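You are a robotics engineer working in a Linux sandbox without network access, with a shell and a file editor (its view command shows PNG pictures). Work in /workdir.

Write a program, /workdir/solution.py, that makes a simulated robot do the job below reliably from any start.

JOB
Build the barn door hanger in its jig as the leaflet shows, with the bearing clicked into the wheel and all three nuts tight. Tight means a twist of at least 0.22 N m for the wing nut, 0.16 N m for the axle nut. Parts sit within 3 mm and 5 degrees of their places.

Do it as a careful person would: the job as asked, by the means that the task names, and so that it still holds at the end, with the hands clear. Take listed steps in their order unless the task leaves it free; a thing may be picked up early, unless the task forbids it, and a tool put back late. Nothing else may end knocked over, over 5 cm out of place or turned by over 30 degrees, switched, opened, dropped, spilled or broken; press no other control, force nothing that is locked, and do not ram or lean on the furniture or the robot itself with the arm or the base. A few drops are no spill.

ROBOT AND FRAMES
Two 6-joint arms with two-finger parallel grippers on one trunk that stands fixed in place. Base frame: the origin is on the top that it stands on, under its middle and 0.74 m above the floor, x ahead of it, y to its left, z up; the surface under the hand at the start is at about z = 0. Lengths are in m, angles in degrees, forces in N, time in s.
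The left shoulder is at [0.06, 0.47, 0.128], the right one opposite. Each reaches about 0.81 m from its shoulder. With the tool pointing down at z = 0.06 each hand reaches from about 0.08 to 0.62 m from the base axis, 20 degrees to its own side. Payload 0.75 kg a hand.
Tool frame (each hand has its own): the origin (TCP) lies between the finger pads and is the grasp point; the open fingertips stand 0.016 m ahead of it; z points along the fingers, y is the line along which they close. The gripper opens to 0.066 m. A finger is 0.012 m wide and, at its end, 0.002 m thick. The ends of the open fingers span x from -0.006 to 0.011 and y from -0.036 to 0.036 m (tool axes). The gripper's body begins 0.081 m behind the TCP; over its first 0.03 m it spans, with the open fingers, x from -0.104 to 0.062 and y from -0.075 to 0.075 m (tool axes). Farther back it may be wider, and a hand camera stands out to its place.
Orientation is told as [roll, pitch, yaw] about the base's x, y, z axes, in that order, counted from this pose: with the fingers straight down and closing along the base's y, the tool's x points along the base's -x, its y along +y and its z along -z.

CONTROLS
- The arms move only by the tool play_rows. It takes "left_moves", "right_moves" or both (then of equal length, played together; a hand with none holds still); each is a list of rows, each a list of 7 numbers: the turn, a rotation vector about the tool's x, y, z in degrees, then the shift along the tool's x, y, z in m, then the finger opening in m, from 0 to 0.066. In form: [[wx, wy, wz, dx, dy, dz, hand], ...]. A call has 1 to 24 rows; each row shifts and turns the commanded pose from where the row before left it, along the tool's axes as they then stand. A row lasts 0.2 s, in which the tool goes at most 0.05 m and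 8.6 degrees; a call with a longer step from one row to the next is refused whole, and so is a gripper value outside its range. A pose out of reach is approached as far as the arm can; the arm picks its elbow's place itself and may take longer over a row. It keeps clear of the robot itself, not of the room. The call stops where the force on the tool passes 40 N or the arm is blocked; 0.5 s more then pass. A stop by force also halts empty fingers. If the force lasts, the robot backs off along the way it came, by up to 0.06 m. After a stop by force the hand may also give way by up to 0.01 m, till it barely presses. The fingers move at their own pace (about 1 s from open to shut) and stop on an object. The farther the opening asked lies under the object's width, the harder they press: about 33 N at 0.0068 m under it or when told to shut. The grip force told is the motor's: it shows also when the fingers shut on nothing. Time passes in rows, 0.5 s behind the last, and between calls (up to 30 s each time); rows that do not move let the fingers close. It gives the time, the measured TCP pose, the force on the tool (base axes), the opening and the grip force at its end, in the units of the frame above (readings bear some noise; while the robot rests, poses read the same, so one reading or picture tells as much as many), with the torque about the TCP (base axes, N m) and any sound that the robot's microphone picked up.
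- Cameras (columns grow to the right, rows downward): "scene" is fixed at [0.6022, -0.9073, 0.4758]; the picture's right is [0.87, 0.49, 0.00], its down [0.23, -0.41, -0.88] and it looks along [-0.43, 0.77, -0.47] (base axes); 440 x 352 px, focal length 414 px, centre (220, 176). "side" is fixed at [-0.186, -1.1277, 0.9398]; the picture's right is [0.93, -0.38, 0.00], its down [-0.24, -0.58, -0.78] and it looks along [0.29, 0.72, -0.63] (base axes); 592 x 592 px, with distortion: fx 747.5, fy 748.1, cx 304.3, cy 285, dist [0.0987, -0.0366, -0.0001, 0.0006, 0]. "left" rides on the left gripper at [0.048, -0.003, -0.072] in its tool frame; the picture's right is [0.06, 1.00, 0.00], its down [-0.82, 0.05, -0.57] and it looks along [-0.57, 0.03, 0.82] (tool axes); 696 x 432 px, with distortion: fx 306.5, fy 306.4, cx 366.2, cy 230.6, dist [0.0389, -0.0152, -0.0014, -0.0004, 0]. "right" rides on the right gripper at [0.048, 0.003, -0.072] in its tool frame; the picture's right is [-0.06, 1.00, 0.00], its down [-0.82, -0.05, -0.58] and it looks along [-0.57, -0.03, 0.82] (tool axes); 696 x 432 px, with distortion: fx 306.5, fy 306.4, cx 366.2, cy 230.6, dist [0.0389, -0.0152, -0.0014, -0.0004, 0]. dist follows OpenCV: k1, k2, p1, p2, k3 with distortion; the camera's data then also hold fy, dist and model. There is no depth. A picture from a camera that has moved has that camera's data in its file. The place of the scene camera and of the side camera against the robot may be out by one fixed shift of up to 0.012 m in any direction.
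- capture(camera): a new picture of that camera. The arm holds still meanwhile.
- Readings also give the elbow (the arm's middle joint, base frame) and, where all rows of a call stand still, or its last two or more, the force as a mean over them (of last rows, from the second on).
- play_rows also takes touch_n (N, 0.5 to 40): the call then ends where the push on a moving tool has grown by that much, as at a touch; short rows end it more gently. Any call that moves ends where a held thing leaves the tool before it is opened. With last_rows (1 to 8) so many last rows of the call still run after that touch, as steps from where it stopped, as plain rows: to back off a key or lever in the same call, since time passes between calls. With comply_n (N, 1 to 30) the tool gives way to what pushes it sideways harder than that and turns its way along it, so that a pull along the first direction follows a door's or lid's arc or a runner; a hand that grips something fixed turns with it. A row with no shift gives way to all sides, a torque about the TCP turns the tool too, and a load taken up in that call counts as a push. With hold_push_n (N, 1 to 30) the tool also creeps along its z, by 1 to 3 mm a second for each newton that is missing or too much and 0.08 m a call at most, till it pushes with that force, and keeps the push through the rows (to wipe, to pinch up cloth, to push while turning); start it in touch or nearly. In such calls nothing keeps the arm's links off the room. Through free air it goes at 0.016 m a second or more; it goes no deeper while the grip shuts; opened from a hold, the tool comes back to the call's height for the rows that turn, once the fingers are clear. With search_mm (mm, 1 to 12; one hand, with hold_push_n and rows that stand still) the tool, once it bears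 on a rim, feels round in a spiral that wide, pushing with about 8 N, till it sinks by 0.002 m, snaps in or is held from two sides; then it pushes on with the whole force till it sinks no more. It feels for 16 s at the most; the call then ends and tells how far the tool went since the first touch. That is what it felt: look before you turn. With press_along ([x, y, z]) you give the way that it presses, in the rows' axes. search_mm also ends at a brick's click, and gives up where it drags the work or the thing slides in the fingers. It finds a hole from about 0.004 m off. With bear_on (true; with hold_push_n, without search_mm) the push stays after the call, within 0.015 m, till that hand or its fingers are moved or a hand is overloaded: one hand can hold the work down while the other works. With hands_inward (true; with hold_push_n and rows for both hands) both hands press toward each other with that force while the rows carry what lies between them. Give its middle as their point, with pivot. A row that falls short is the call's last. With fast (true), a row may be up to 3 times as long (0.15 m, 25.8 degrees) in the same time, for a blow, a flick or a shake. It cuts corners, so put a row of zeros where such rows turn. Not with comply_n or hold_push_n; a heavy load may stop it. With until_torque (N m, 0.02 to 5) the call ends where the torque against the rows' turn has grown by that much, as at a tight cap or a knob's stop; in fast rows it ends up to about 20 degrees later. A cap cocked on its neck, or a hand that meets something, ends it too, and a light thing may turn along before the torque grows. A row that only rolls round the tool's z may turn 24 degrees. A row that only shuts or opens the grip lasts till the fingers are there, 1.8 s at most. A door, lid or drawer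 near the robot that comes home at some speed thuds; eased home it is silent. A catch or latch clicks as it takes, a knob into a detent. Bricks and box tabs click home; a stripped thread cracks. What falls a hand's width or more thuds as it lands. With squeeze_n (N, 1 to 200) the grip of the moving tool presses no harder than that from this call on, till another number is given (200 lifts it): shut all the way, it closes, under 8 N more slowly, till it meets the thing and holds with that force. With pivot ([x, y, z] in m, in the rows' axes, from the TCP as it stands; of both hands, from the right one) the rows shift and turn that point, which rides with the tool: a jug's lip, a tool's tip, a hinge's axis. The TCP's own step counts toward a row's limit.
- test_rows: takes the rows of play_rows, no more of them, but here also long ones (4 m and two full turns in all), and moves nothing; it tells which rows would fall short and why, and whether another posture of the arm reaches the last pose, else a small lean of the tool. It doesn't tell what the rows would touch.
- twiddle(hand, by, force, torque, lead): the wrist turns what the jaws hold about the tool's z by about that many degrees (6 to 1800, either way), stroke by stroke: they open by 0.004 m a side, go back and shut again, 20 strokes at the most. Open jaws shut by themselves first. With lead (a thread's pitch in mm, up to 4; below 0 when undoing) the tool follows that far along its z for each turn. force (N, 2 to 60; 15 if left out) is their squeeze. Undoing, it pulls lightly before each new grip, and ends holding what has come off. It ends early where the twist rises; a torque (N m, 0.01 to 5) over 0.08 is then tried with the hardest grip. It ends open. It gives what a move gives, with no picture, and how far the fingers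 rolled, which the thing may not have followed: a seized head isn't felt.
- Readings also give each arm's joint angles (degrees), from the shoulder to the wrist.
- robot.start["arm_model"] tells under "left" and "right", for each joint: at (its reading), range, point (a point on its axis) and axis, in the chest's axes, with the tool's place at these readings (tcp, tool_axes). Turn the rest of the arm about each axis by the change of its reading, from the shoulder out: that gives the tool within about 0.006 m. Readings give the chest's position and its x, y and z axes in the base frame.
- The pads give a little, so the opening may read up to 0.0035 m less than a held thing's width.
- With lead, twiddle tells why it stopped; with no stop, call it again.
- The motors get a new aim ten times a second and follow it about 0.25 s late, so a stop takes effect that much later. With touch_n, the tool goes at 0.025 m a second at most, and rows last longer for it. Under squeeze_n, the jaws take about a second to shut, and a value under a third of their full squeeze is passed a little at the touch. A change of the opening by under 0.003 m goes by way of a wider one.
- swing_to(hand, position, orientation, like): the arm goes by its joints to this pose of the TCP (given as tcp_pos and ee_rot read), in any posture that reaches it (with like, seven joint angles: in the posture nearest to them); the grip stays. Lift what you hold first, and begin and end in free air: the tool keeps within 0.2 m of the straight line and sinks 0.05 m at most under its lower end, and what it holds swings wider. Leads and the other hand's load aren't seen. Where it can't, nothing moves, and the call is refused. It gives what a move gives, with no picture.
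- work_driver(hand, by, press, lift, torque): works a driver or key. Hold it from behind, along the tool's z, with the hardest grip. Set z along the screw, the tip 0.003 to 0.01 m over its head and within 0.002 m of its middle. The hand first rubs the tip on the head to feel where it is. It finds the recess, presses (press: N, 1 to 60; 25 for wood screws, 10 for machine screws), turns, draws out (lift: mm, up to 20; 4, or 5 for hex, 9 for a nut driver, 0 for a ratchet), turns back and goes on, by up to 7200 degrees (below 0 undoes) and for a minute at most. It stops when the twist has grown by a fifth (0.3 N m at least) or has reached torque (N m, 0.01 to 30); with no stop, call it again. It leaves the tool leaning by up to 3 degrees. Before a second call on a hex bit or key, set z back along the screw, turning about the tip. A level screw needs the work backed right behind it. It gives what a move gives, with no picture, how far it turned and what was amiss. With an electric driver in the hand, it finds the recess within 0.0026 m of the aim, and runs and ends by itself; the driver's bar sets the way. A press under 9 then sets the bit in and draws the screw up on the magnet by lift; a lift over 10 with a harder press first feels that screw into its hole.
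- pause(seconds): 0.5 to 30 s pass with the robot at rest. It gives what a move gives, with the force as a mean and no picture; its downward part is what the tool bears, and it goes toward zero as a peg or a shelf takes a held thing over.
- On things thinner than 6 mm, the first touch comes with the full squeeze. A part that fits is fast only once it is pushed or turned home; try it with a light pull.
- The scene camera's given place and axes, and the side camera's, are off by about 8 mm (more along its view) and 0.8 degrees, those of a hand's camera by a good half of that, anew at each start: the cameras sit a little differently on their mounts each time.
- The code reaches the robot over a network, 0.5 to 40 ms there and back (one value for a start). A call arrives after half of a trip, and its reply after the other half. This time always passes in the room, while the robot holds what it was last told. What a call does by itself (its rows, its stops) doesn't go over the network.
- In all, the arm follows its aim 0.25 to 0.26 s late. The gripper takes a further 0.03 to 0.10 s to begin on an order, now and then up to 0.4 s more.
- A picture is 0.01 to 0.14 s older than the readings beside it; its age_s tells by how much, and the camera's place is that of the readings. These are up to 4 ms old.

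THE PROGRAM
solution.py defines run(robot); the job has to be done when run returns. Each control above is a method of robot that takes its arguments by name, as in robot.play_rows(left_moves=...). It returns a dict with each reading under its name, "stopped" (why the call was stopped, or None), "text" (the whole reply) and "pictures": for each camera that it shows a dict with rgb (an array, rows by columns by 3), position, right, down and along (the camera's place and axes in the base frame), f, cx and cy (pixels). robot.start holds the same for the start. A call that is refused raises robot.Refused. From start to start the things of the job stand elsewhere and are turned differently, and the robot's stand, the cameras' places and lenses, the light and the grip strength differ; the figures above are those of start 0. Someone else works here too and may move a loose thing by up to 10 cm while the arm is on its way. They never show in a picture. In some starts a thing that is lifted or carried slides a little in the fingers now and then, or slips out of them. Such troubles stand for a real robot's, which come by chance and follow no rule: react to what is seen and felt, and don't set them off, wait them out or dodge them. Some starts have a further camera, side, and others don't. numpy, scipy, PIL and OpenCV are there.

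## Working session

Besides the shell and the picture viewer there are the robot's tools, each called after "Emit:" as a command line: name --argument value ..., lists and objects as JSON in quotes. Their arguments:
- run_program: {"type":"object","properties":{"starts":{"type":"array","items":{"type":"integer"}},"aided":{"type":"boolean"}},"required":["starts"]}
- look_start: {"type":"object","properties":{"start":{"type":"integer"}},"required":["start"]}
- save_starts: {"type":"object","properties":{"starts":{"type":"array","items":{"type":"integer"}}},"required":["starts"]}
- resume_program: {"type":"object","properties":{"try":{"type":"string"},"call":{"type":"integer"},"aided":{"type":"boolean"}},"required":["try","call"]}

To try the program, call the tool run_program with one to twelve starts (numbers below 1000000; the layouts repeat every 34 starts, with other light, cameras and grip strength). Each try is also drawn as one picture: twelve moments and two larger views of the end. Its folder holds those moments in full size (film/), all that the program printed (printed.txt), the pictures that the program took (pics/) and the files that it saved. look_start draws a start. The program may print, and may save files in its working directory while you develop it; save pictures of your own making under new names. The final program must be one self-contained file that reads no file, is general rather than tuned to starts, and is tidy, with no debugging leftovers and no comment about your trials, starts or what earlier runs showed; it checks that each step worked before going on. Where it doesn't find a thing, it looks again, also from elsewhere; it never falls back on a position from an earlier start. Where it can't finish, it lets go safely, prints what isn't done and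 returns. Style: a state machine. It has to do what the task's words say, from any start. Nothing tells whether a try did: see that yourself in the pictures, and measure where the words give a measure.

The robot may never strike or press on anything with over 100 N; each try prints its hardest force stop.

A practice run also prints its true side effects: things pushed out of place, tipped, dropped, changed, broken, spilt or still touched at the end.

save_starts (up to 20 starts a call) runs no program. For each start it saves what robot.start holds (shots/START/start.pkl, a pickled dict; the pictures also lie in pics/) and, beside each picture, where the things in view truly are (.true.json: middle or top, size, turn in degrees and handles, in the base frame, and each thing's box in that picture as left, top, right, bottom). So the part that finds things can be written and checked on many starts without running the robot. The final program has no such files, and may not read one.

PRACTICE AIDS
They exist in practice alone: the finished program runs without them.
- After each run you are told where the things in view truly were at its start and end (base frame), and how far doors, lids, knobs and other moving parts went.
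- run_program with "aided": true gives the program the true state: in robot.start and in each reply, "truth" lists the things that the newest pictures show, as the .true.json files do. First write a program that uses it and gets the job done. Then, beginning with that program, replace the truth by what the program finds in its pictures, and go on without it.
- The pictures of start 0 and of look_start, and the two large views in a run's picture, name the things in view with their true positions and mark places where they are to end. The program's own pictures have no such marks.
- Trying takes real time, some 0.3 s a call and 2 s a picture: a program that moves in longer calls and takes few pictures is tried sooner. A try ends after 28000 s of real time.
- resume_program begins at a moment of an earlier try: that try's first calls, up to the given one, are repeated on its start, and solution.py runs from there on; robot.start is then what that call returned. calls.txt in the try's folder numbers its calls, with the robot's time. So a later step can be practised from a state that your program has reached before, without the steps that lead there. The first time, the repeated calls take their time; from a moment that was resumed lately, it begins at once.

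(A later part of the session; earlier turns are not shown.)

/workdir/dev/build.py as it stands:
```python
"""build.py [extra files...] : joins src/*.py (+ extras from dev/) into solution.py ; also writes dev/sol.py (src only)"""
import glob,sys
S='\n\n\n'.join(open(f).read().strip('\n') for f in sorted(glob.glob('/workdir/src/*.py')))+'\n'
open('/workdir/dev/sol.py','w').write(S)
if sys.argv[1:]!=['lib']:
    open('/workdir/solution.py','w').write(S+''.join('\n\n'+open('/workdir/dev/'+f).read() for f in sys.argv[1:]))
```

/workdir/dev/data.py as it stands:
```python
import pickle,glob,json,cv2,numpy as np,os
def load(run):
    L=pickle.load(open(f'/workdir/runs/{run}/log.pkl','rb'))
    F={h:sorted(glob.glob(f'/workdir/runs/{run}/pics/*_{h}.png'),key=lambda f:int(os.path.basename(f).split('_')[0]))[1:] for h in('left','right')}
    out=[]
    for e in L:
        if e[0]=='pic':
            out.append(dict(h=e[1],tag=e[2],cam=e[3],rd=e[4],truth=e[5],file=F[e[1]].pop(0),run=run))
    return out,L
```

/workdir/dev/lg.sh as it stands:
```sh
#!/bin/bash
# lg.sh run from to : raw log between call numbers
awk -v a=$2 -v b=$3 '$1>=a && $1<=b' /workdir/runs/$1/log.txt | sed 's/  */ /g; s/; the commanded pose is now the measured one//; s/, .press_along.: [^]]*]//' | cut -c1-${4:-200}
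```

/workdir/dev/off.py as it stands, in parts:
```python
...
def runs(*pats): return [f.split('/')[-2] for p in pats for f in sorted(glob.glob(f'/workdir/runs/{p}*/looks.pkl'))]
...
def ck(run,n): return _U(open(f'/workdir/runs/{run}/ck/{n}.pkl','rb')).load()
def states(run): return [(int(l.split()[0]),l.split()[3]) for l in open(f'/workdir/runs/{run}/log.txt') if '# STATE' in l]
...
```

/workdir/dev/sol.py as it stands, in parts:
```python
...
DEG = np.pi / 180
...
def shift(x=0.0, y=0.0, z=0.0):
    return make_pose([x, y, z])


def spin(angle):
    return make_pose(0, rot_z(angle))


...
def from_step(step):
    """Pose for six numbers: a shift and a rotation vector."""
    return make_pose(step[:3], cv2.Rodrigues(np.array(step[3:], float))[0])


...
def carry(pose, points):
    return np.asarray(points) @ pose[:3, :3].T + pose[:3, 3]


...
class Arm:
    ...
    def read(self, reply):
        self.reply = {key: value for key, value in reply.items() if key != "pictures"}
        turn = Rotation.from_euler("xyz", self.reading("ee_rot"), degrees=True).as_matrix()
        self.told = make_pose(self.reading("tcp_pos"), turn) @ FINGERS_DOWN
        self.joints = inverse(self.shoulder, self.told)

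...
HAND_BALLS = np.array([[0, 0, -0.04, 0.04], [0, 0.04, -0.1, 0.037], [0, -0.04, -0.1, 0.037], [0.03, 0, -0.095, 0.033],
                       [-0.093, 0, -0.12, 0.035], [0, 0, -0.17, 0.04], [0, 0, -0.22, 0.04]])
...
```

View /workdir/dev/m.png

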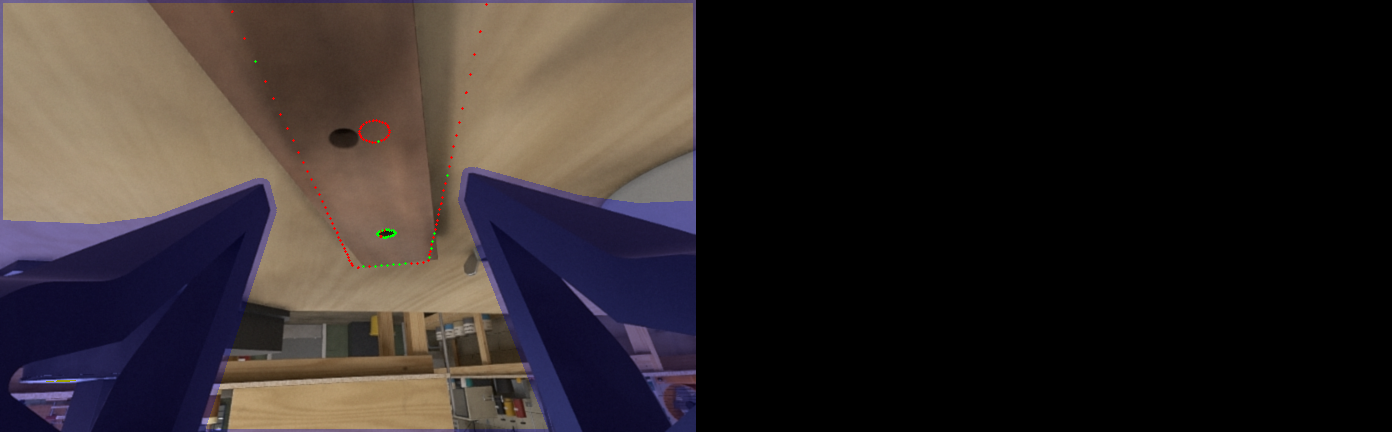

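```bash
cd /workdir/dev && python3 - <<'E'
import json
for t in json.load(open('/workdir/shots/16/pics/000_scene.true.json')):
    if t['name']=='leaflet': print(t)
E
./lg.sh 029_start152 497 520 150 | grep -v "#\|allows\|nudge"; ls ../runs/029_start152/film
```

```text
500 587s r set_grip<close_on<grasp 2 | 290.1 -238.4 18.7 | -1.6 1.0 45.7 |F -5 -5 1 |T -0.07 |g 28.8 25 
501 588s r move<grasp 2 | 289.3 -239.8 56.9 | -1.6 1.2 45.5 |F -0 2 -5 |T -0.12 |g 28.8 24 
502 588s r look<look<measure_hold 1 | 289.3 -239.8 57.2 | -1.6 1.2 45.5 |F -0 1 -6 |T -0.10 |g 28.8 24 
505 591s r travel<aim 24 | 267.4 -232.7 84.0 | -1.2 1.7 75.5 |F -2 -2 2 |T 0.13 |g 0.0 15 {'stopped': 'stopped in row 10 (right hand): the held thing 
506 592s r recover 1 | 267.7 -233.0 83.8 | -1.2 1.7 75.4 |F -2 -1 2 |T 0.10 |g 0.0 16 
507 593s r set_grip<recover 2 | 267.7 -233.3 83.4 | -1.1 1.9 75.4 |F -3 -3 1 |T 0.14 |g 13.0 0 
508 594s r move<rise<recover 2 | 267.9 -233.4 107.6 | -1.0 2.4 75.2 |F 1 0 -5 |T 0.00 |g 13.0 0 
510 596s r travel<look_at<search 6 | 242.3 -274.8 243.6 | -1.6 0.8 48.6 |F -0 2 -4 |T 0.11 |g 66.0 0 
511 596s r look<look<look_at 1 | 242.3 -274.8 243.7 | -1.6 0.8 48.6 |F 0 1 -4 |T 0.13 |g 66.0 0 
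514 599s r travel<approach 7 | 282.9 -246.2 57.3 | -1.4 0.8 45.4 |F 0 1 2 |T 0.07 |g 66.0 0 
515 600s r look<look<approach 1 | 282.9 -246.4 55.9 | -1.4 0.7 45.4 |F 0 0 3 |T 0.10 |g 66.0 0 
518 601s r move<grasp 1 | 284.4 -244.7 40.2 | -1.4 0.7 45.5 |F 1 1 3 |T -0.15 |g 43.0 0 
00_0s.png
01_23s.png
02_60s.png
03_86s.png
04_141s.png
05_175s.png
06_248s.png
07_310s.png
08_428s.png
09_528s.png
10_685s.png
11_731s.pngTraceback (most recent call last):
  File "<stdin>", line 3, in <module>
TypeError: string indices must be integers, not 'str'
```

View /workdir/runs/029_start152/film.png

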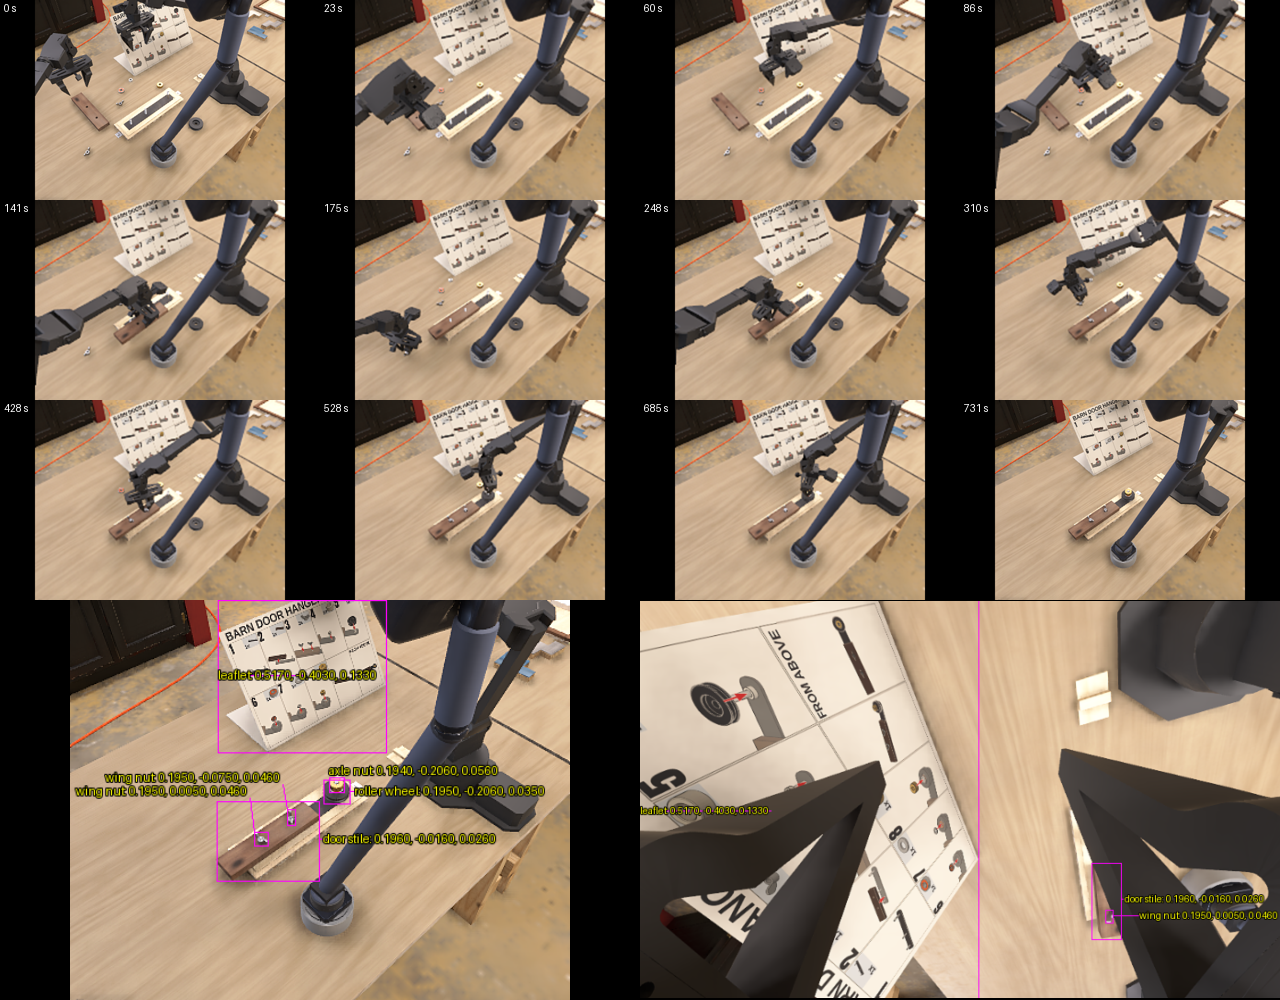

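```bash
cd /workdir/dev && python3 - <<'E'
import json,glob
for f in glob.glob('/workdir/shots/16/pics/*.true.json'):
    d=json.load(open(f))
    for k,v in d.items():
        if isinstance(v,list):
            for t in v:
                if isinstance(t,dict) and t.get('name')=='leaflet': print(t)
E
cat > t17.py <<'E'
"""closest approach of hand and load to the leaflet along the recorded rows"""
from off import *
def leaflet(n):
    for m in [n%34,n%34+34]:
      for f in glob.glob(f'/workdir/shots/{m}/pics/*.true.json'):
        for v in json.load(open(f)).values():
            if isinstance(v,list):
                for t in v:
                    if isinstance(t,dict) and t.get('name')=='leaflet': return t
for run in runs(*sys.argv[1:]):
    n=int(run.split('start')[1]);t=leaflet(n)
    if not t: continue
    P=shift(*t['centre'][:2])@spin(t['yaw']*DEG);sz=t['size']
    if carry(inv(P),np.zeros(3))[1]>0: P=P@spin(np.pi)
    pts=carry(P,np.array([[x,(s-.5)*sz[1],s*sz[2]] for x in np.linspace(-sz[0]/2,sz[0]/2,40) for s in np.linspace(0,1,30)]))
    M=pickle.load(open(f'/workdir/runs/{run}/moves.pkl','rb'));S=states(run);job=ck(run,S[3][0])[0];out=[]
    for a in job.arms:
        for N,name,k,rd,stop in M:
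            rows=k.get(a.side+'_moves')
            if rows is None or stop: continue
            a.read(rd);T=a.pose;best=(9,0,0)
            for r in rows[::-1]:
                B=np.vstack([HAND_BALLS,[[0,a.opening/2,0.012,0.006],[0,-a.opening/2,0.012,0.006]]])
                d=norm(carry(T,B[:,:3])[:,None]-pts,axis=-1).min(1)-B[:,3];best=min(best,(d.min(),int(d.argmin()),tuple(int(x) for x in T[:3,3]*1e3)))
                T=T@inv(from_step(np.r_[r[3:6],np.array(r[:3])*DEG]))
            out.append((round(best[0]*1e3),N,[s for m,s in S if m<N][-1][:6],*best[1:]))
    print(run[9:],*sorted(out)[:3])
E
python3 t17.py 029 027
```

```text
{'name': 'leaflet', 'centre': [0.515, -0.403, 0.133], 'size': [0.42, 0.193, 0.265], 'yaw': -91.0, 'tilt': 0, 'foot_top_z': [0.0, 0.265], 'box': [100, 92, 297, 279]}
{'name': 'leaflet', 'centre': [0.515, -0.403, 0.133], 'size': [0.42, 0.193, 0.265], 'yaw': -91.0, 'tilt': 0, 'foot_top_z': [0.0, 0.265], 'box': [87, 291, 240, 352]}
{'name': 'leaflet', 'centre': [0.515, -0.403, 0.133], 'size': [0.42, 0.193, 0.265], 'yaw': -91.0, 'tilt': 0, 'foot_top_z': [0.0, 0.265], 'box': [-6, 201, 344, 460]}
{'name': 'leaflet', 'centre': [0.515, -0.403, 0.133], 'size': [0.42, 0.193, 0.265], 'yaw': -91.0, 'tilt': 0, 'foot_top_z': [0.0, 0.265], 'box': [-6, 159, 101, 250]}
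136 (78, 438, 'GRASP', 4, (296, -434, 20)) (78, 439, 'GRASP', 4, (296, -435, 19)) (79, 437, 'GRASP', 4, (297, -434, 23))
137 (89, 416, 'GRASP', 2, (520, -48, 20)) (90, 415, 'GRASP', 2, (520, -47, 20)) (92, 410, 'GRASP', 2, (519, -44, 21))
138 (64, 432, 'GRASP', 4, (379, -436, 18)) (64, 433, 'GRASP', 4, (379, -435, 18)) (66, 431, 'GRASP', 4, (379, -436, 21))
139 (80, 349, 'GRASP', 4, (313, -386, 17)) (80, 350, 'GRASP', 4, (313, -386, 16)) (81, 348, 'GRASP', 4, (314, -386, 19))
140 (50, 348, 'GRASP', 8, (365, -176, 21)) (50, 349, 'GRASP', 8, (365, -176, 18)) (51, 341, 'APPROA', 8, (365, -181, 60))
142 (69, 336, 'GRASP', 0, (347, -222, 18)) (69, 337, 'GRASP', 0, (347, -222, 18)) (71, 335, 'GRASP', 0, (347, -221, 21))
147 (65, 346, 'GRASP', 2, (478, -101, 18)) (65, 347, 'GRASP', 2, (478, -101, 18)) (66, 336, 'GRASP', 2, (482, -102, 24))
148 (58, 519, 'GRASP', 2, (447, -153, 17)) (61, 518, 'GRASP', 2, (444, -150, 17)) (63, 517, 'GRASP', 2, (444, -150, 19))
151 (81, 435, 'GRASP', 8, (370, -171, 18)) (81, 436, 'GRASP', 0, (370, -171, 18)) (82, 434, 'GRASP', 8, (370, -169, 22))
152 (11, 316, 'APPROA', 8, (417, -157, 58)) (11, 317, 'APPROA', 8, (417, -157, 58)) (13, 327, 'GRASP', 0, (416, -155, 18))
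153 (145, 77, 'CALIBR', 7, (398, 78, 234)) (195, 97, 'APPROA', 8, (262, -194, 138)) (201, 101, 'SEARCH', 8, (247, -209, 124))
110 (85, 536, 'GRASP', 4, (323, -394, 16)) (86, 535, 'GRASP', 4, (324, -394, 18)) (87, 534, 'GRASP', 4, (323, -394, 20))
111 (55, 381, 'GRASP', 4, (322, -446, 19)) (56, 382, 'GRASP', 4, (322, -446, 19)) (57, 379, 'GRASP', 4, (322, -448, 23))
112 (84, 395, 'GRASP', 0, (328, -167, 20)) (85, 393, 'GRASP', 8, (328, -167, 23)) (85, 394, 'GRASP', 0, (327, -167, 20))
116 (135, 336, 'GRASP', 4, (252, -363, 18)) (135, 337, 'GRASP', 4, (251, -363, 17)) (136, 335, 'GRASP', 4, (252, -363, 20))
120 (138, 390, 'FINISH', 8, (443, -203, 144)) (147, 214, 'APPROA', 8, (427, -216, 161)) (199, 391, 'FINISH', 8, (401, -430, 249))
124 (65, 323, 'GRASP', 4, (388, -209, 19)) (65, 324, 'GRASP', 4, (388, -209, 19)) (67, 322, 'GRASP', 4, (388, -209, 23))
126 (44, 299, 'GRASP', 8, (368, -459, 21)) (46, 300, 'GRASP', 8, (366, -459, 19)) (47, 298, 'GRASP', 8, (366, -459, 23))
127 (127, 306, 'APPROA', 8, (411, -242, 181)) (135, 474, 'GRASP', 4, (278, -351, 18)) (136, 473, 'GRASP', 4, (279, -351, 18))
130 (70, 518, 'GRASP', 4, (296, -363, 17)) (71, 517, 'GRASP', 4, (296, -363, 18)) (72, 516, 'GRASP', 4, (296, -363, 19))
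133 (69, 352, 'GRASP', 8, (346, -184, 24)) (69, 353, 'GRASP', 0, (343, -183, 20)) (69, 354, 'GRASP', 0, (342, -184, 18))
134 (114, 382, 'GRASP', 0, (389, -174, 20)) (114, 383, 'GRASP', 0, (389, -174, 19)) (114, 384, 'GRASP', 0, (389, -174, 18))
```

```bash
cd /workdir && wc -l src/* && cat src/00_head* src/10_geometry* src/30_things*
```

```text
   18 src/00_head.py
  120 src/10_geometry.py
  177 src/20_vision.py
  252 src/30_things.py
  259 src/40_finding.py
  261 src/50_arm.py
  251 src/60_room.py
  509 src/70_job.py
 1847 total
"""Builds the barn door hanger in its jig with two arms and their hand cameras.

Order of the leaflet: stile, two wing nuts, spacer, wheel, bearing, washer, axle nut.
Poses are 4 x 4 matrices, lengths are in metres and angles in radians.
"""
from collections import Counter
from dataclasses import dataclass
from enum import Enum, auto
from itertools import product

import cv2
import numpy as np
from numpy.linalg import inv, norm
from scipy.spatial.transform import Rotation

MM = 0.001
DEG = np.pi / 180
TURN = 2 * np.pi
# ---------------------------------------------------------------- geometry

def rot_y(angle):
    c, s = np.cos(angle), np.sin(angle)
    return np.array([[c, 0, s], [0, 1, 0], [-s, 0, c]])


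def rot_z(angle):
    c, s = np.cos(angle), np.sin(angle)
    return np.array([[c, -s, 0], [s, c, 0], [0, 0, 1]])


def make_pose(position, rotation=None):
    pose = np.eye(4)
    pose[:3, 3] = position
    if rotation is not None:
        pose[:3, :3] = rotation
    return pose


def shift(x=0.0, y=0.0, z=0.0):
    return make_pose([x, y, z])


def spin(angle):
    return make_pose(0, rot_z(angle))


def pitch(angle):
    return make_pose(0, rot_y(angle))


def from_step(step):
    """Pose for six numbers: a shift and a rotation vector."""
    return make_pose(step[:3], cv2.Rodrigues(np.array(step[3:], float))[0])


def to_step(pose):
    return np.r_[pose[:3, 3], Rotation.from_matrix(pose[:3, :3]).as_rotvec()]


def carry(pose, points):
    return np.asarray(points) @ pose[:3, :3].T + pose[:3, 3]


def yaw_of(pose):
    return np.arctan2(pose[1, 0], pose[0, 0])


def lean_of(pose):
    """Angle between the pose's z axis and the vertical, up or down."""
    return np.arccos(min(1.0, abs(pose[2, 2])))


def levelled(pose, z):
    """The pose stood upright at a given height."""
    return shift(*pose[:2, 3], z) @ spin(yaw_of(pose))


def wrap(angle, period=2 * np.pi):
    return (angle + period / 2) % period - period / 2


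def apart(a, b):
    """Level distance between two poses."""
    return norm(a[:2, 3] - b[:2, 3])


def gap_to_box(pose, half, points):
    """Level distance of points from a rectangle round a pose; negative inside it."""
    beyond = abs(carry(inv(pose), points)[..., :2]) - half
    return norm(np.maximum(beyond, 0), axis=-1) + np.minimum(beyond.max(-1), 0)


def gap_to_rod(start, end, points):
    along = np.subtract(end, start)
    share = np.clip((points - start) @ along / (along @ along), 0, 1)
    return norm(points - start - share[..., None] * along, axis=-1)


def lattice(*axes):
    return np.stack(np.meshgrid(*axes, indexing="ij"), -1).reshape(-1, len(axes))


def span(half, step):
    count = int(round(half / step))
    return np.arange(-count, count + 1) * step


# -------------------------------------------------------------- kinematics

FINGERS_DOWN = make_pose(0, np.diag([-1.0, 1.0, -1.0]))
UPPER_ARM = np.array([0.05955, 0.0, 0.3])
FOREARM = 0.3
HAND = 0.1997
FINGERTIP = 0.016
JOINT_LOW = np.array([-170, -100, 27, -80, 15, -168]) * DEG
JOINT_HIGH = np.array([170, 67, 172, 80, 121, 168]) * DEG


def forward(shoulder, joints):
    turn = rot_z(joints[0]) @ rot_y(joints[1])
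    point = shoulder + turn @ UPPER_ARM
    turn = turn @ rot_y(joints[2])
    point = point + turn[:, 2] * FOREARM
    turn = turn @ rot_z(joints[3]) @ rot_y(joints[4]) @ rot_z(joints[5])
    return make_pose(point + turn[:, 2] * HAND, turn)


def inverse(shoulder, pose):
    """Elbow-up joint angles for a tool pose; beyond its reach the arm comes out straight."""
    wrist = pose[:3, 3] - pose[:3, 2] * HAND - shoulder
    upper, crook = norm(UPPER_ARM), np.arctan2(UPPER_ARM[0], UPPER_ARM[2])
    bend = np.arccos(np.clip((wrist @ wrist - upper**2 - FOREARM**2) / (2 * upper * FOREARM), -1, 1))
    waist = np.arctan2(wrist[1], wrist[0])
    lift = (np.arctan2(norm(wrist[:2]), wrist[2])
            - np.arctan2(FOREARM * np.sin(bend), upper + FOREARM * np.cos(bend)))
    rest = (rot_z(waist) @ rot_y(lift + bend)).T @ pose[:3, :3]
    return np.array([waist, lift - crook, bend + crook, np.arctan2(rest[1, 2], rest[0, 2]),
                     np.arccos(np.clip(rest[2, 2], -1, 1)), np.arctan2(rest[2, 1], -rest[2, 0])])
# ------------------------------------------------------------------ things

@dataclass(frozen=True)
class Stud:
    x: float
    radius: float
    top: float

    def tubes(self, above=0.0):
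        """Its shank and its narrower end, with heights counted from a given one."""
        radius, top = self.radius / MM, (self.top - above) / MM
        return (-1, radius, -99, top - 2.7), (-1, radius - 0.95, top - 2.7, top)


# The jig's frame lies on the bench under the strap's middle, with x toward the axle.
STUDS = (Stud(-104.3 * MM, 4 * MM, 51 * MM), Stud(-24.3 * MM, 4 * MM, 51 * MM), Stud(107.3 * MM, 5 * MM, 65 * MM))
STRAP_TOP = 17 * MM
POCKET = (129.5 * MM, 20.65 * MM)
FRAME = (150.5 * MM, 39.87 * MM)
BOARD = (160.2 * MM, 49.85 * MM)
JIG_HALF = (185 * MM, 50 * MM)
RIDGE_TOP = 13 * MM
BLOCK_HALF = (20 * MM, 30 * MM)
JIG_EDGES = np.vstack([rectangle(*POCKET, 16.7 * MM, 1),
                       rectangle(*FRAME, 16.7 * MM, -1, 0.3),
                       rectangle(*BOARD, 12 * MM, -1, 0.7)])
STILE_HOLES = (-20 * MM, 60 * MM)
STILE_HALF = (115 * MM, 26.9 * MM)


def rims(*circles):
    """Outline of circles round the z axis, each given as radius and height in millimetres."""
    return np.vstack([circle(r * MM, z * MM, count=int(24 + 1.5 * r)) for r, z in circles])


def unhidden(outline, eye, tubes):
    """The points of an outline that an eye sees past tubes (inner and outer radius, bottom, top, in millimetres)."""
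    places = outline[:, :3]
    rays = (eye - places) / (eye[2] - places[:, 2:])
    probes = places[:, None] / MM + rays[:, None] * np.arange(0.25, 50, 0.5)[:, None]
    radius, z = norm(probes[..., :2], axis=-1), probes[..., 2]
    hidden = np.zeros(len(outline), bool)
    for inner, outer, bottom, top in tubes:
        hidden |= ((inner < radius) & (radius < outer) & (bottom < z) & (z < top)).any(1)
    return outline[~hidden]


def wing_edges():
    return np.vstack([line([end * 12.5 * MM, side * 1.5 * MM, 19.3 * MM],
                           [end * 18 * MM, side * 1.5 * MM, 19.3 * MM], 6, weight=0.5)
                      for end in (-1, 1) for side in (-1, 1)])


@dataclass(frozen=True, eq=False)
class Kind:
    """A sort of part. Its frame lies in the middle of its underside."""
    name: str
    radius: float
    height: float
    width: float
    tip: float              # height of the fingertips when they hold it
    ahead: float            # where its middle lies along the tool's x when it is held
    edges: np.ndarray
    tubes: tuple = ()

    @property
    def half(self):
        """Half the length and width of what it covers."""
        return STILE_HALF if self is STILE else (self.radius, self.width / 2)

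    @property
    def face(self):
        """Height of the face round its hole."""
        return self.edges[0, 2]

    def girth(self, hold):
        """Its width between the fingers when it has this pose in the tool's frame."""
        return 2 * self.radius if self is WING_NUT and abs(hold[1, 0]) > 0.7 else self.width

    def balls(self, pose):
        """Centres and radii of balls that enclose the part."""
        length, width = self.half
        centres = lattice(span(length - width, width), [0], [self.height / 2])
        return np.c_[carry(pose, centres), np.full(len(centres), 1.3 * width)]

    def outline(self, view, pose, others=()):
        """The edges that a picture shows of the part at a pose, with other tubes on the same axis."""
        return unhidden(self.edges, carry(inv(pose), view.pose[:3, 3]), self.tubes + others)

    def solid(self):
        """Points whose hull encloses the part."""
        if self is STILE:
            return lattice(span(STILE_HALF[0], 11.5 * MM), [-STILE_HALF[1], STILE_HALF[1]], [0, self.height])
        body = rims(*[(outer, z) for _, outer, *ends in self.tubes for z in ends])[:, :3]
        return np.vstack([body, lattice([-self.radius, self.radius], [-2 * MM, 2 * MM], [self.height / 2, self.height])])


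STILE = Kind("door stile", 118 * MM, 19 * MM, 54 * MM, 4 * MM, 3 * MM,
             np.vstack([rectangle(*STILE_HALF, 19 * MM, weight=0.5)]
                       + [circle(4.85 * MM, 19 * MM, x, polarity=1) for x in STILE_HOLES]))
WING_NUT = Kind("wing nut", 19.5 * MM, 20 * MM, 15.5 * MM, 3 * MM, 1 * MM,
                np.vstack([rims((4.25, 10), (7.1, 10), (4.25, 0), (7.9, 0)), wing_edges()]), ((4.25, 7.1, 0, 10),))
SPACER = Kind("spacer", 9 * MM, 10 * MM, 18 * MM, 3 * MM, 3 * MM,
              rims((5.4, 10), (9.3, 10), (5.4, 0), (9.3, 0)), ((5.4, 9.3, 0, 10),))
WHEEL = Kind("roller wheel", 30 * MM, 16 * MM, 60 * MM, 2 * MM, 3 * MM,
             rims((15.6, 16), (29.6, 16), (29.6, 0), (5.7, 9), (5.7, 0)), ((5.7, 29.6, 0, 9), (15.6, 29.6, 9, 16)))
BEARING = Kind("ball bearing", 15 * MM, 9 * MM, 30 * MM, 4 * MM, 3 * MM,
               rims((5.65, 9), (7.25, 9), (13, 9), (15, 9), (5.65, 0), (15, 0)), ((5.65, 15, 0, 9),))
WASHER = Kind("washer", 11 * MM, 3 * MM, 22 * MM, -1.5 * MM, 3 * MM,
              rims((5.7, 3), (11, 3), (5.7, 0), (11, 0)), ((5.7, 11, 0, 3),))
AXLE_NUT = Kind("axle nut", 14.7 * MM, 14 * MM, 29.5 * MM, 3 * MM, 1 * MM,
                rims((5.55, 14), (14.5, 14), (5.55, 0), (14.8, 0)), ((5.55, 14.5, 0, 14),))
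KINDS = (STILE, WING_NUT, SPACER, WHEEL, BEARING, WASHER, AXLE_NUT)


@dataclass(eq=False)
class Part:
    """A part that lies loose."""
    kind: Kind
    pose: np.ndarray


@dataclass(frozen=True, eq=False)
class Step:
    """One part of the leaflet's order, and its place in the jig."""
    name: str
    kind: Kind
    studs: tuple
    x: float
    seat: float             # height of its underside in the end
    let_go: float           # height at which the fingers let go of it
    lead: float = 0.0       # of a nut's thread
    twist: float = 0.0      # N m with which a nut is tightened

    @property
    def top(self):
        return STUDS[self.studs[0]].top


STEPS = (Step("door stile", STILE, (0, 1), STUDS[0].x - STILE_HOLES[0], 17 * MM, 19 * MM),
         Step("outer wing nut", WING_NUT, (0,), STUDS[0].x, 36 * MM, 36 * MM, 1.25 * MM, 0.5),
         Step("inner wing nut", WING_NUT, (1,), STUDS[1].x, 36 * MM, 36 * MM, 1.25 * MM, 0.5),
         Step("spacer", SPACER, (2,), STUDS[2].x, 17 * MM, 20 * MM),
         Step("roller wheel", WHEEL, (2,), STUDS[2].x, 27 * MM, 30 * MM),
         Step("ball bearing", BEARING, (2,), STUDS[2].x, 36 * MM, 41.5 * MM),
         Step("washer", WASHER, (2,), STUDS[2].x, 45 * MM, 49.5 * MM),
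         Step("axle nut", AXLE_NUT, (2,), STUDS[2].x, 48.5 * MM, 48.5 * MM, 1.5 * MM, 0.22))
FEWEST_TURNS = 4.5          # a nut that stops sooner cannot be on its seat


def stud_outline(view, jig, stud, foot=STRAP_TOP):
    """A stud's top, foot and flanks as a picture shows them."""
    eye = carry(inv(jig @ shift(stud.x)), view.pose[:3, 3])
    (_, radius, _, shoulder), (_, end, _, top) = stud.tubes()
    far_rim = rims((radius, shoulder))
    far_rim = far_rim[far_rim[:, :2] @ eye[:2] < 0]
    circles = np.vstack([rims((end, top)), circle(stud.radius, foot, weight=0.3), far_rim])
    parts = [unhidden(circles, eye, stud.tubes())]
    for side in (-1, 1):
        angle = np.arctan2(eye[1], eye[0]) + side * np.arccos(min(stud.radius / norm(eye[:2]), 1))
        flank = stud.radius * np.array([np.cos(angle), np.sin(angle)])
        parts.append(line([*flank, shoulder * MM], [*flank, foot], 6))
    return np.vstack(parts) + stud.x * np.eye(8)[0]


def jig_outline(view, jig):
    return np.vstack([JIG_EDGES] + [stud_outline(view, jig, stud) for stud in STUDS])


def align_jig(view, jig, search=50 * MM, turn=6 * DEG, step=2 * MM):
    """Score and rough pose of the empty jig in a picture: a dark strap in a pale frame."""
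    x, y = np.meshgrid(span(BOARD[0], step), span(BOARD[1], step))
    pocket = np.float32((abs(x) < POCKET[0]) & (abs(y) < POCKET[1]))
    best = (-np.inf, jig)
    for angle in span(turn, step / POCKET[0]):
        turned = jig @ spin(angle)
        tint, shown = view.plan(turned @ shift(z=STRAP_TOP), BOARD[0] + search, BOARD[1] + search, step, tints(view))
        shade = np.clip(tint[..., 0], -0.6, 0.3)
        score = (cv2.matchTemplate(np.float32((-shade - 0.2) * shown), pocket, cv2.TM_CCORR)
                 + cv2.matchTemplate(np.float32((shade - 0.1) * shown), 1 - pocket, cv2.TM_CCORR))
        row, column = np.array(np.unravel_index(score.argmax(), score.shape)) - np.array(score.shape) // 2
        best = max(best, (score.max(), turned @ shift(column * step, row * step)), key=lambda pair: pair[0])
    return best[0] / pocket.size, best[1]


def fit_jig(view, jig):
    """Exact pose of the jig in a picture, from one that is right to a few millimetres."""
    pocket = fit(view, JIG_EDGES[:104], jig, doubt(6, 8, 2.5, 1.5), (14, 11, 8, 6))
    outline = jig_outline(view, pocket.pose)
    sides = fit(view, outline, pocket.pose, doubt(6, 8, 3, 2), (7, 5, 3))
    shifts = lattice(span(15 * MM, 0.5 * MM), [0], [0])
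    along = shifts[match(view, outline[abs(outline[:, 3]) < 0.9], sides.pose, shifts, 1.5).argmax()]
    return fit(view, outline, sides.pose @ make_pose(along), doubt(6, 8, 3, 2), (5, 3, 2, 2))


def finger_corners(opening, side):
    """Corners of a finger's silhouette in the tool's frame: inner edge, tip, outer edge."""
    corners = np.array([[-21.35, 5.5, -39.3], [-1.35, -0.05, 15.7], [8.58, -0.05, 15.7],
                        [8.58, 1.77, 15.7], [14.58, 15.0, -14.3]]) * MM
    return (corners + [0, opening / 2, 0]) * [1, side, 1]


def fit_mount(picture, mount, opening):
    """Where a hand's camera truly sits in the tool's frame, from how it sees the fingers."""
    edges = []
    for side in (1, -1):
        corners = finger_corners(opening, side)
        for a, b, count in ((1, 0, 22), (2, 1, 6), (4, 3, 18)):
            edges.append(line(*corners[[b, a][::side]], count, polarity=1))
    outline, view = np.vstack(edges), View(picture, mount)
    shifts = lattice(span(12 * MM, 1.2 * MM), span(12 * MM, 1.2 * MM), span(20 * MM, 2 * MM)) @ mount[:3, :3].T
    start = make_pose(shifts[match(view, outline, np.eye(4), shifts, blur=3).argmax()])
    found = fit(view, outline, start, doubt(10, 10, 0.4, 0.4), (10, 6, 3, 2))
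    return inv(found.pose) @ mount, found.support


def hide_fingers(view, tool, opening):
    for side in (1, -1):
        pixels = view.project(carry(tool, finger_corners(opening, side)))
        low = pixels[1] + 3 * (pixels[0] - pixels[1])
        view.hide(np.vstack([low, pixels[1:], pixels[4] + [side * 60, 8], pixels[4] + [side * 500, -10],
                             low + [side * 500, 0]]))


def wing_turn(view, pose, within=90 * DEG):
    return max((pose @ spin(angle) for angle in span(within, 2 * DEG)),
               key=lambda turned: match(view, wing_edges(), turned, np.zeros((1, 3)))[0])


def refine(view, kind, pose, search=6 * MM):
    """Exact pose of a part that lies level near the given pose."""
    size = view.pixel_size(pose[:3, 3])
    for reach, step in ((search, max(size, search / 14)), (3 * size, size / 2)):
        shifts = lattice(span(reach, step), span(reach, step), [0])
        turns = [pose @ spin(a) for a in (span(4 * DEG, 0.5 * DEG) if kind is STILE else [0])]
        outline = kind.outline(view, pose)
        scores = np.array([match(view, outline, turned, shifts, max(0.8, 0.7 * step / size)) for turned in turns])
        turn, best = np.unravel_index(scores.argmax(), scores.shape)
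        pose = turns[turn] @ make_pose(shifts[best])
        if kind is WING_NUT:
            pose = wing_turn(view, pose)
    return fit(view, kind.outline(view, pose), pose, doubt(3, 1, 0.1, 3 if kind in (STILE, WING_NUT) else 0.01), (2, 2))


def refine_held(view, kind, tool, hold):
    """Exact pose of a part between the fingers, where it may have slid."""
    pose = tool @ hold
    shifts = lattice(span(5 * MM, 0.2 * MM), span(1 * MM, 0.2 * MM), [0]) @ hold[:3, :3] * [1, 1, 0]
    pose = pose @ make_pose(shifts[match(view, kind.outline(view, pose), pose, shifts).argmax()])
    if kind is WING_NUT:
        pose = wing_turn(view, pose, 30 * DEG)
    return fit(view, kind.outline(view, pose), pose, doubt(3, 0.1, 0.01, 5 if kind in (STILE, WING_NUT) else 0.01), (2, 2))
```

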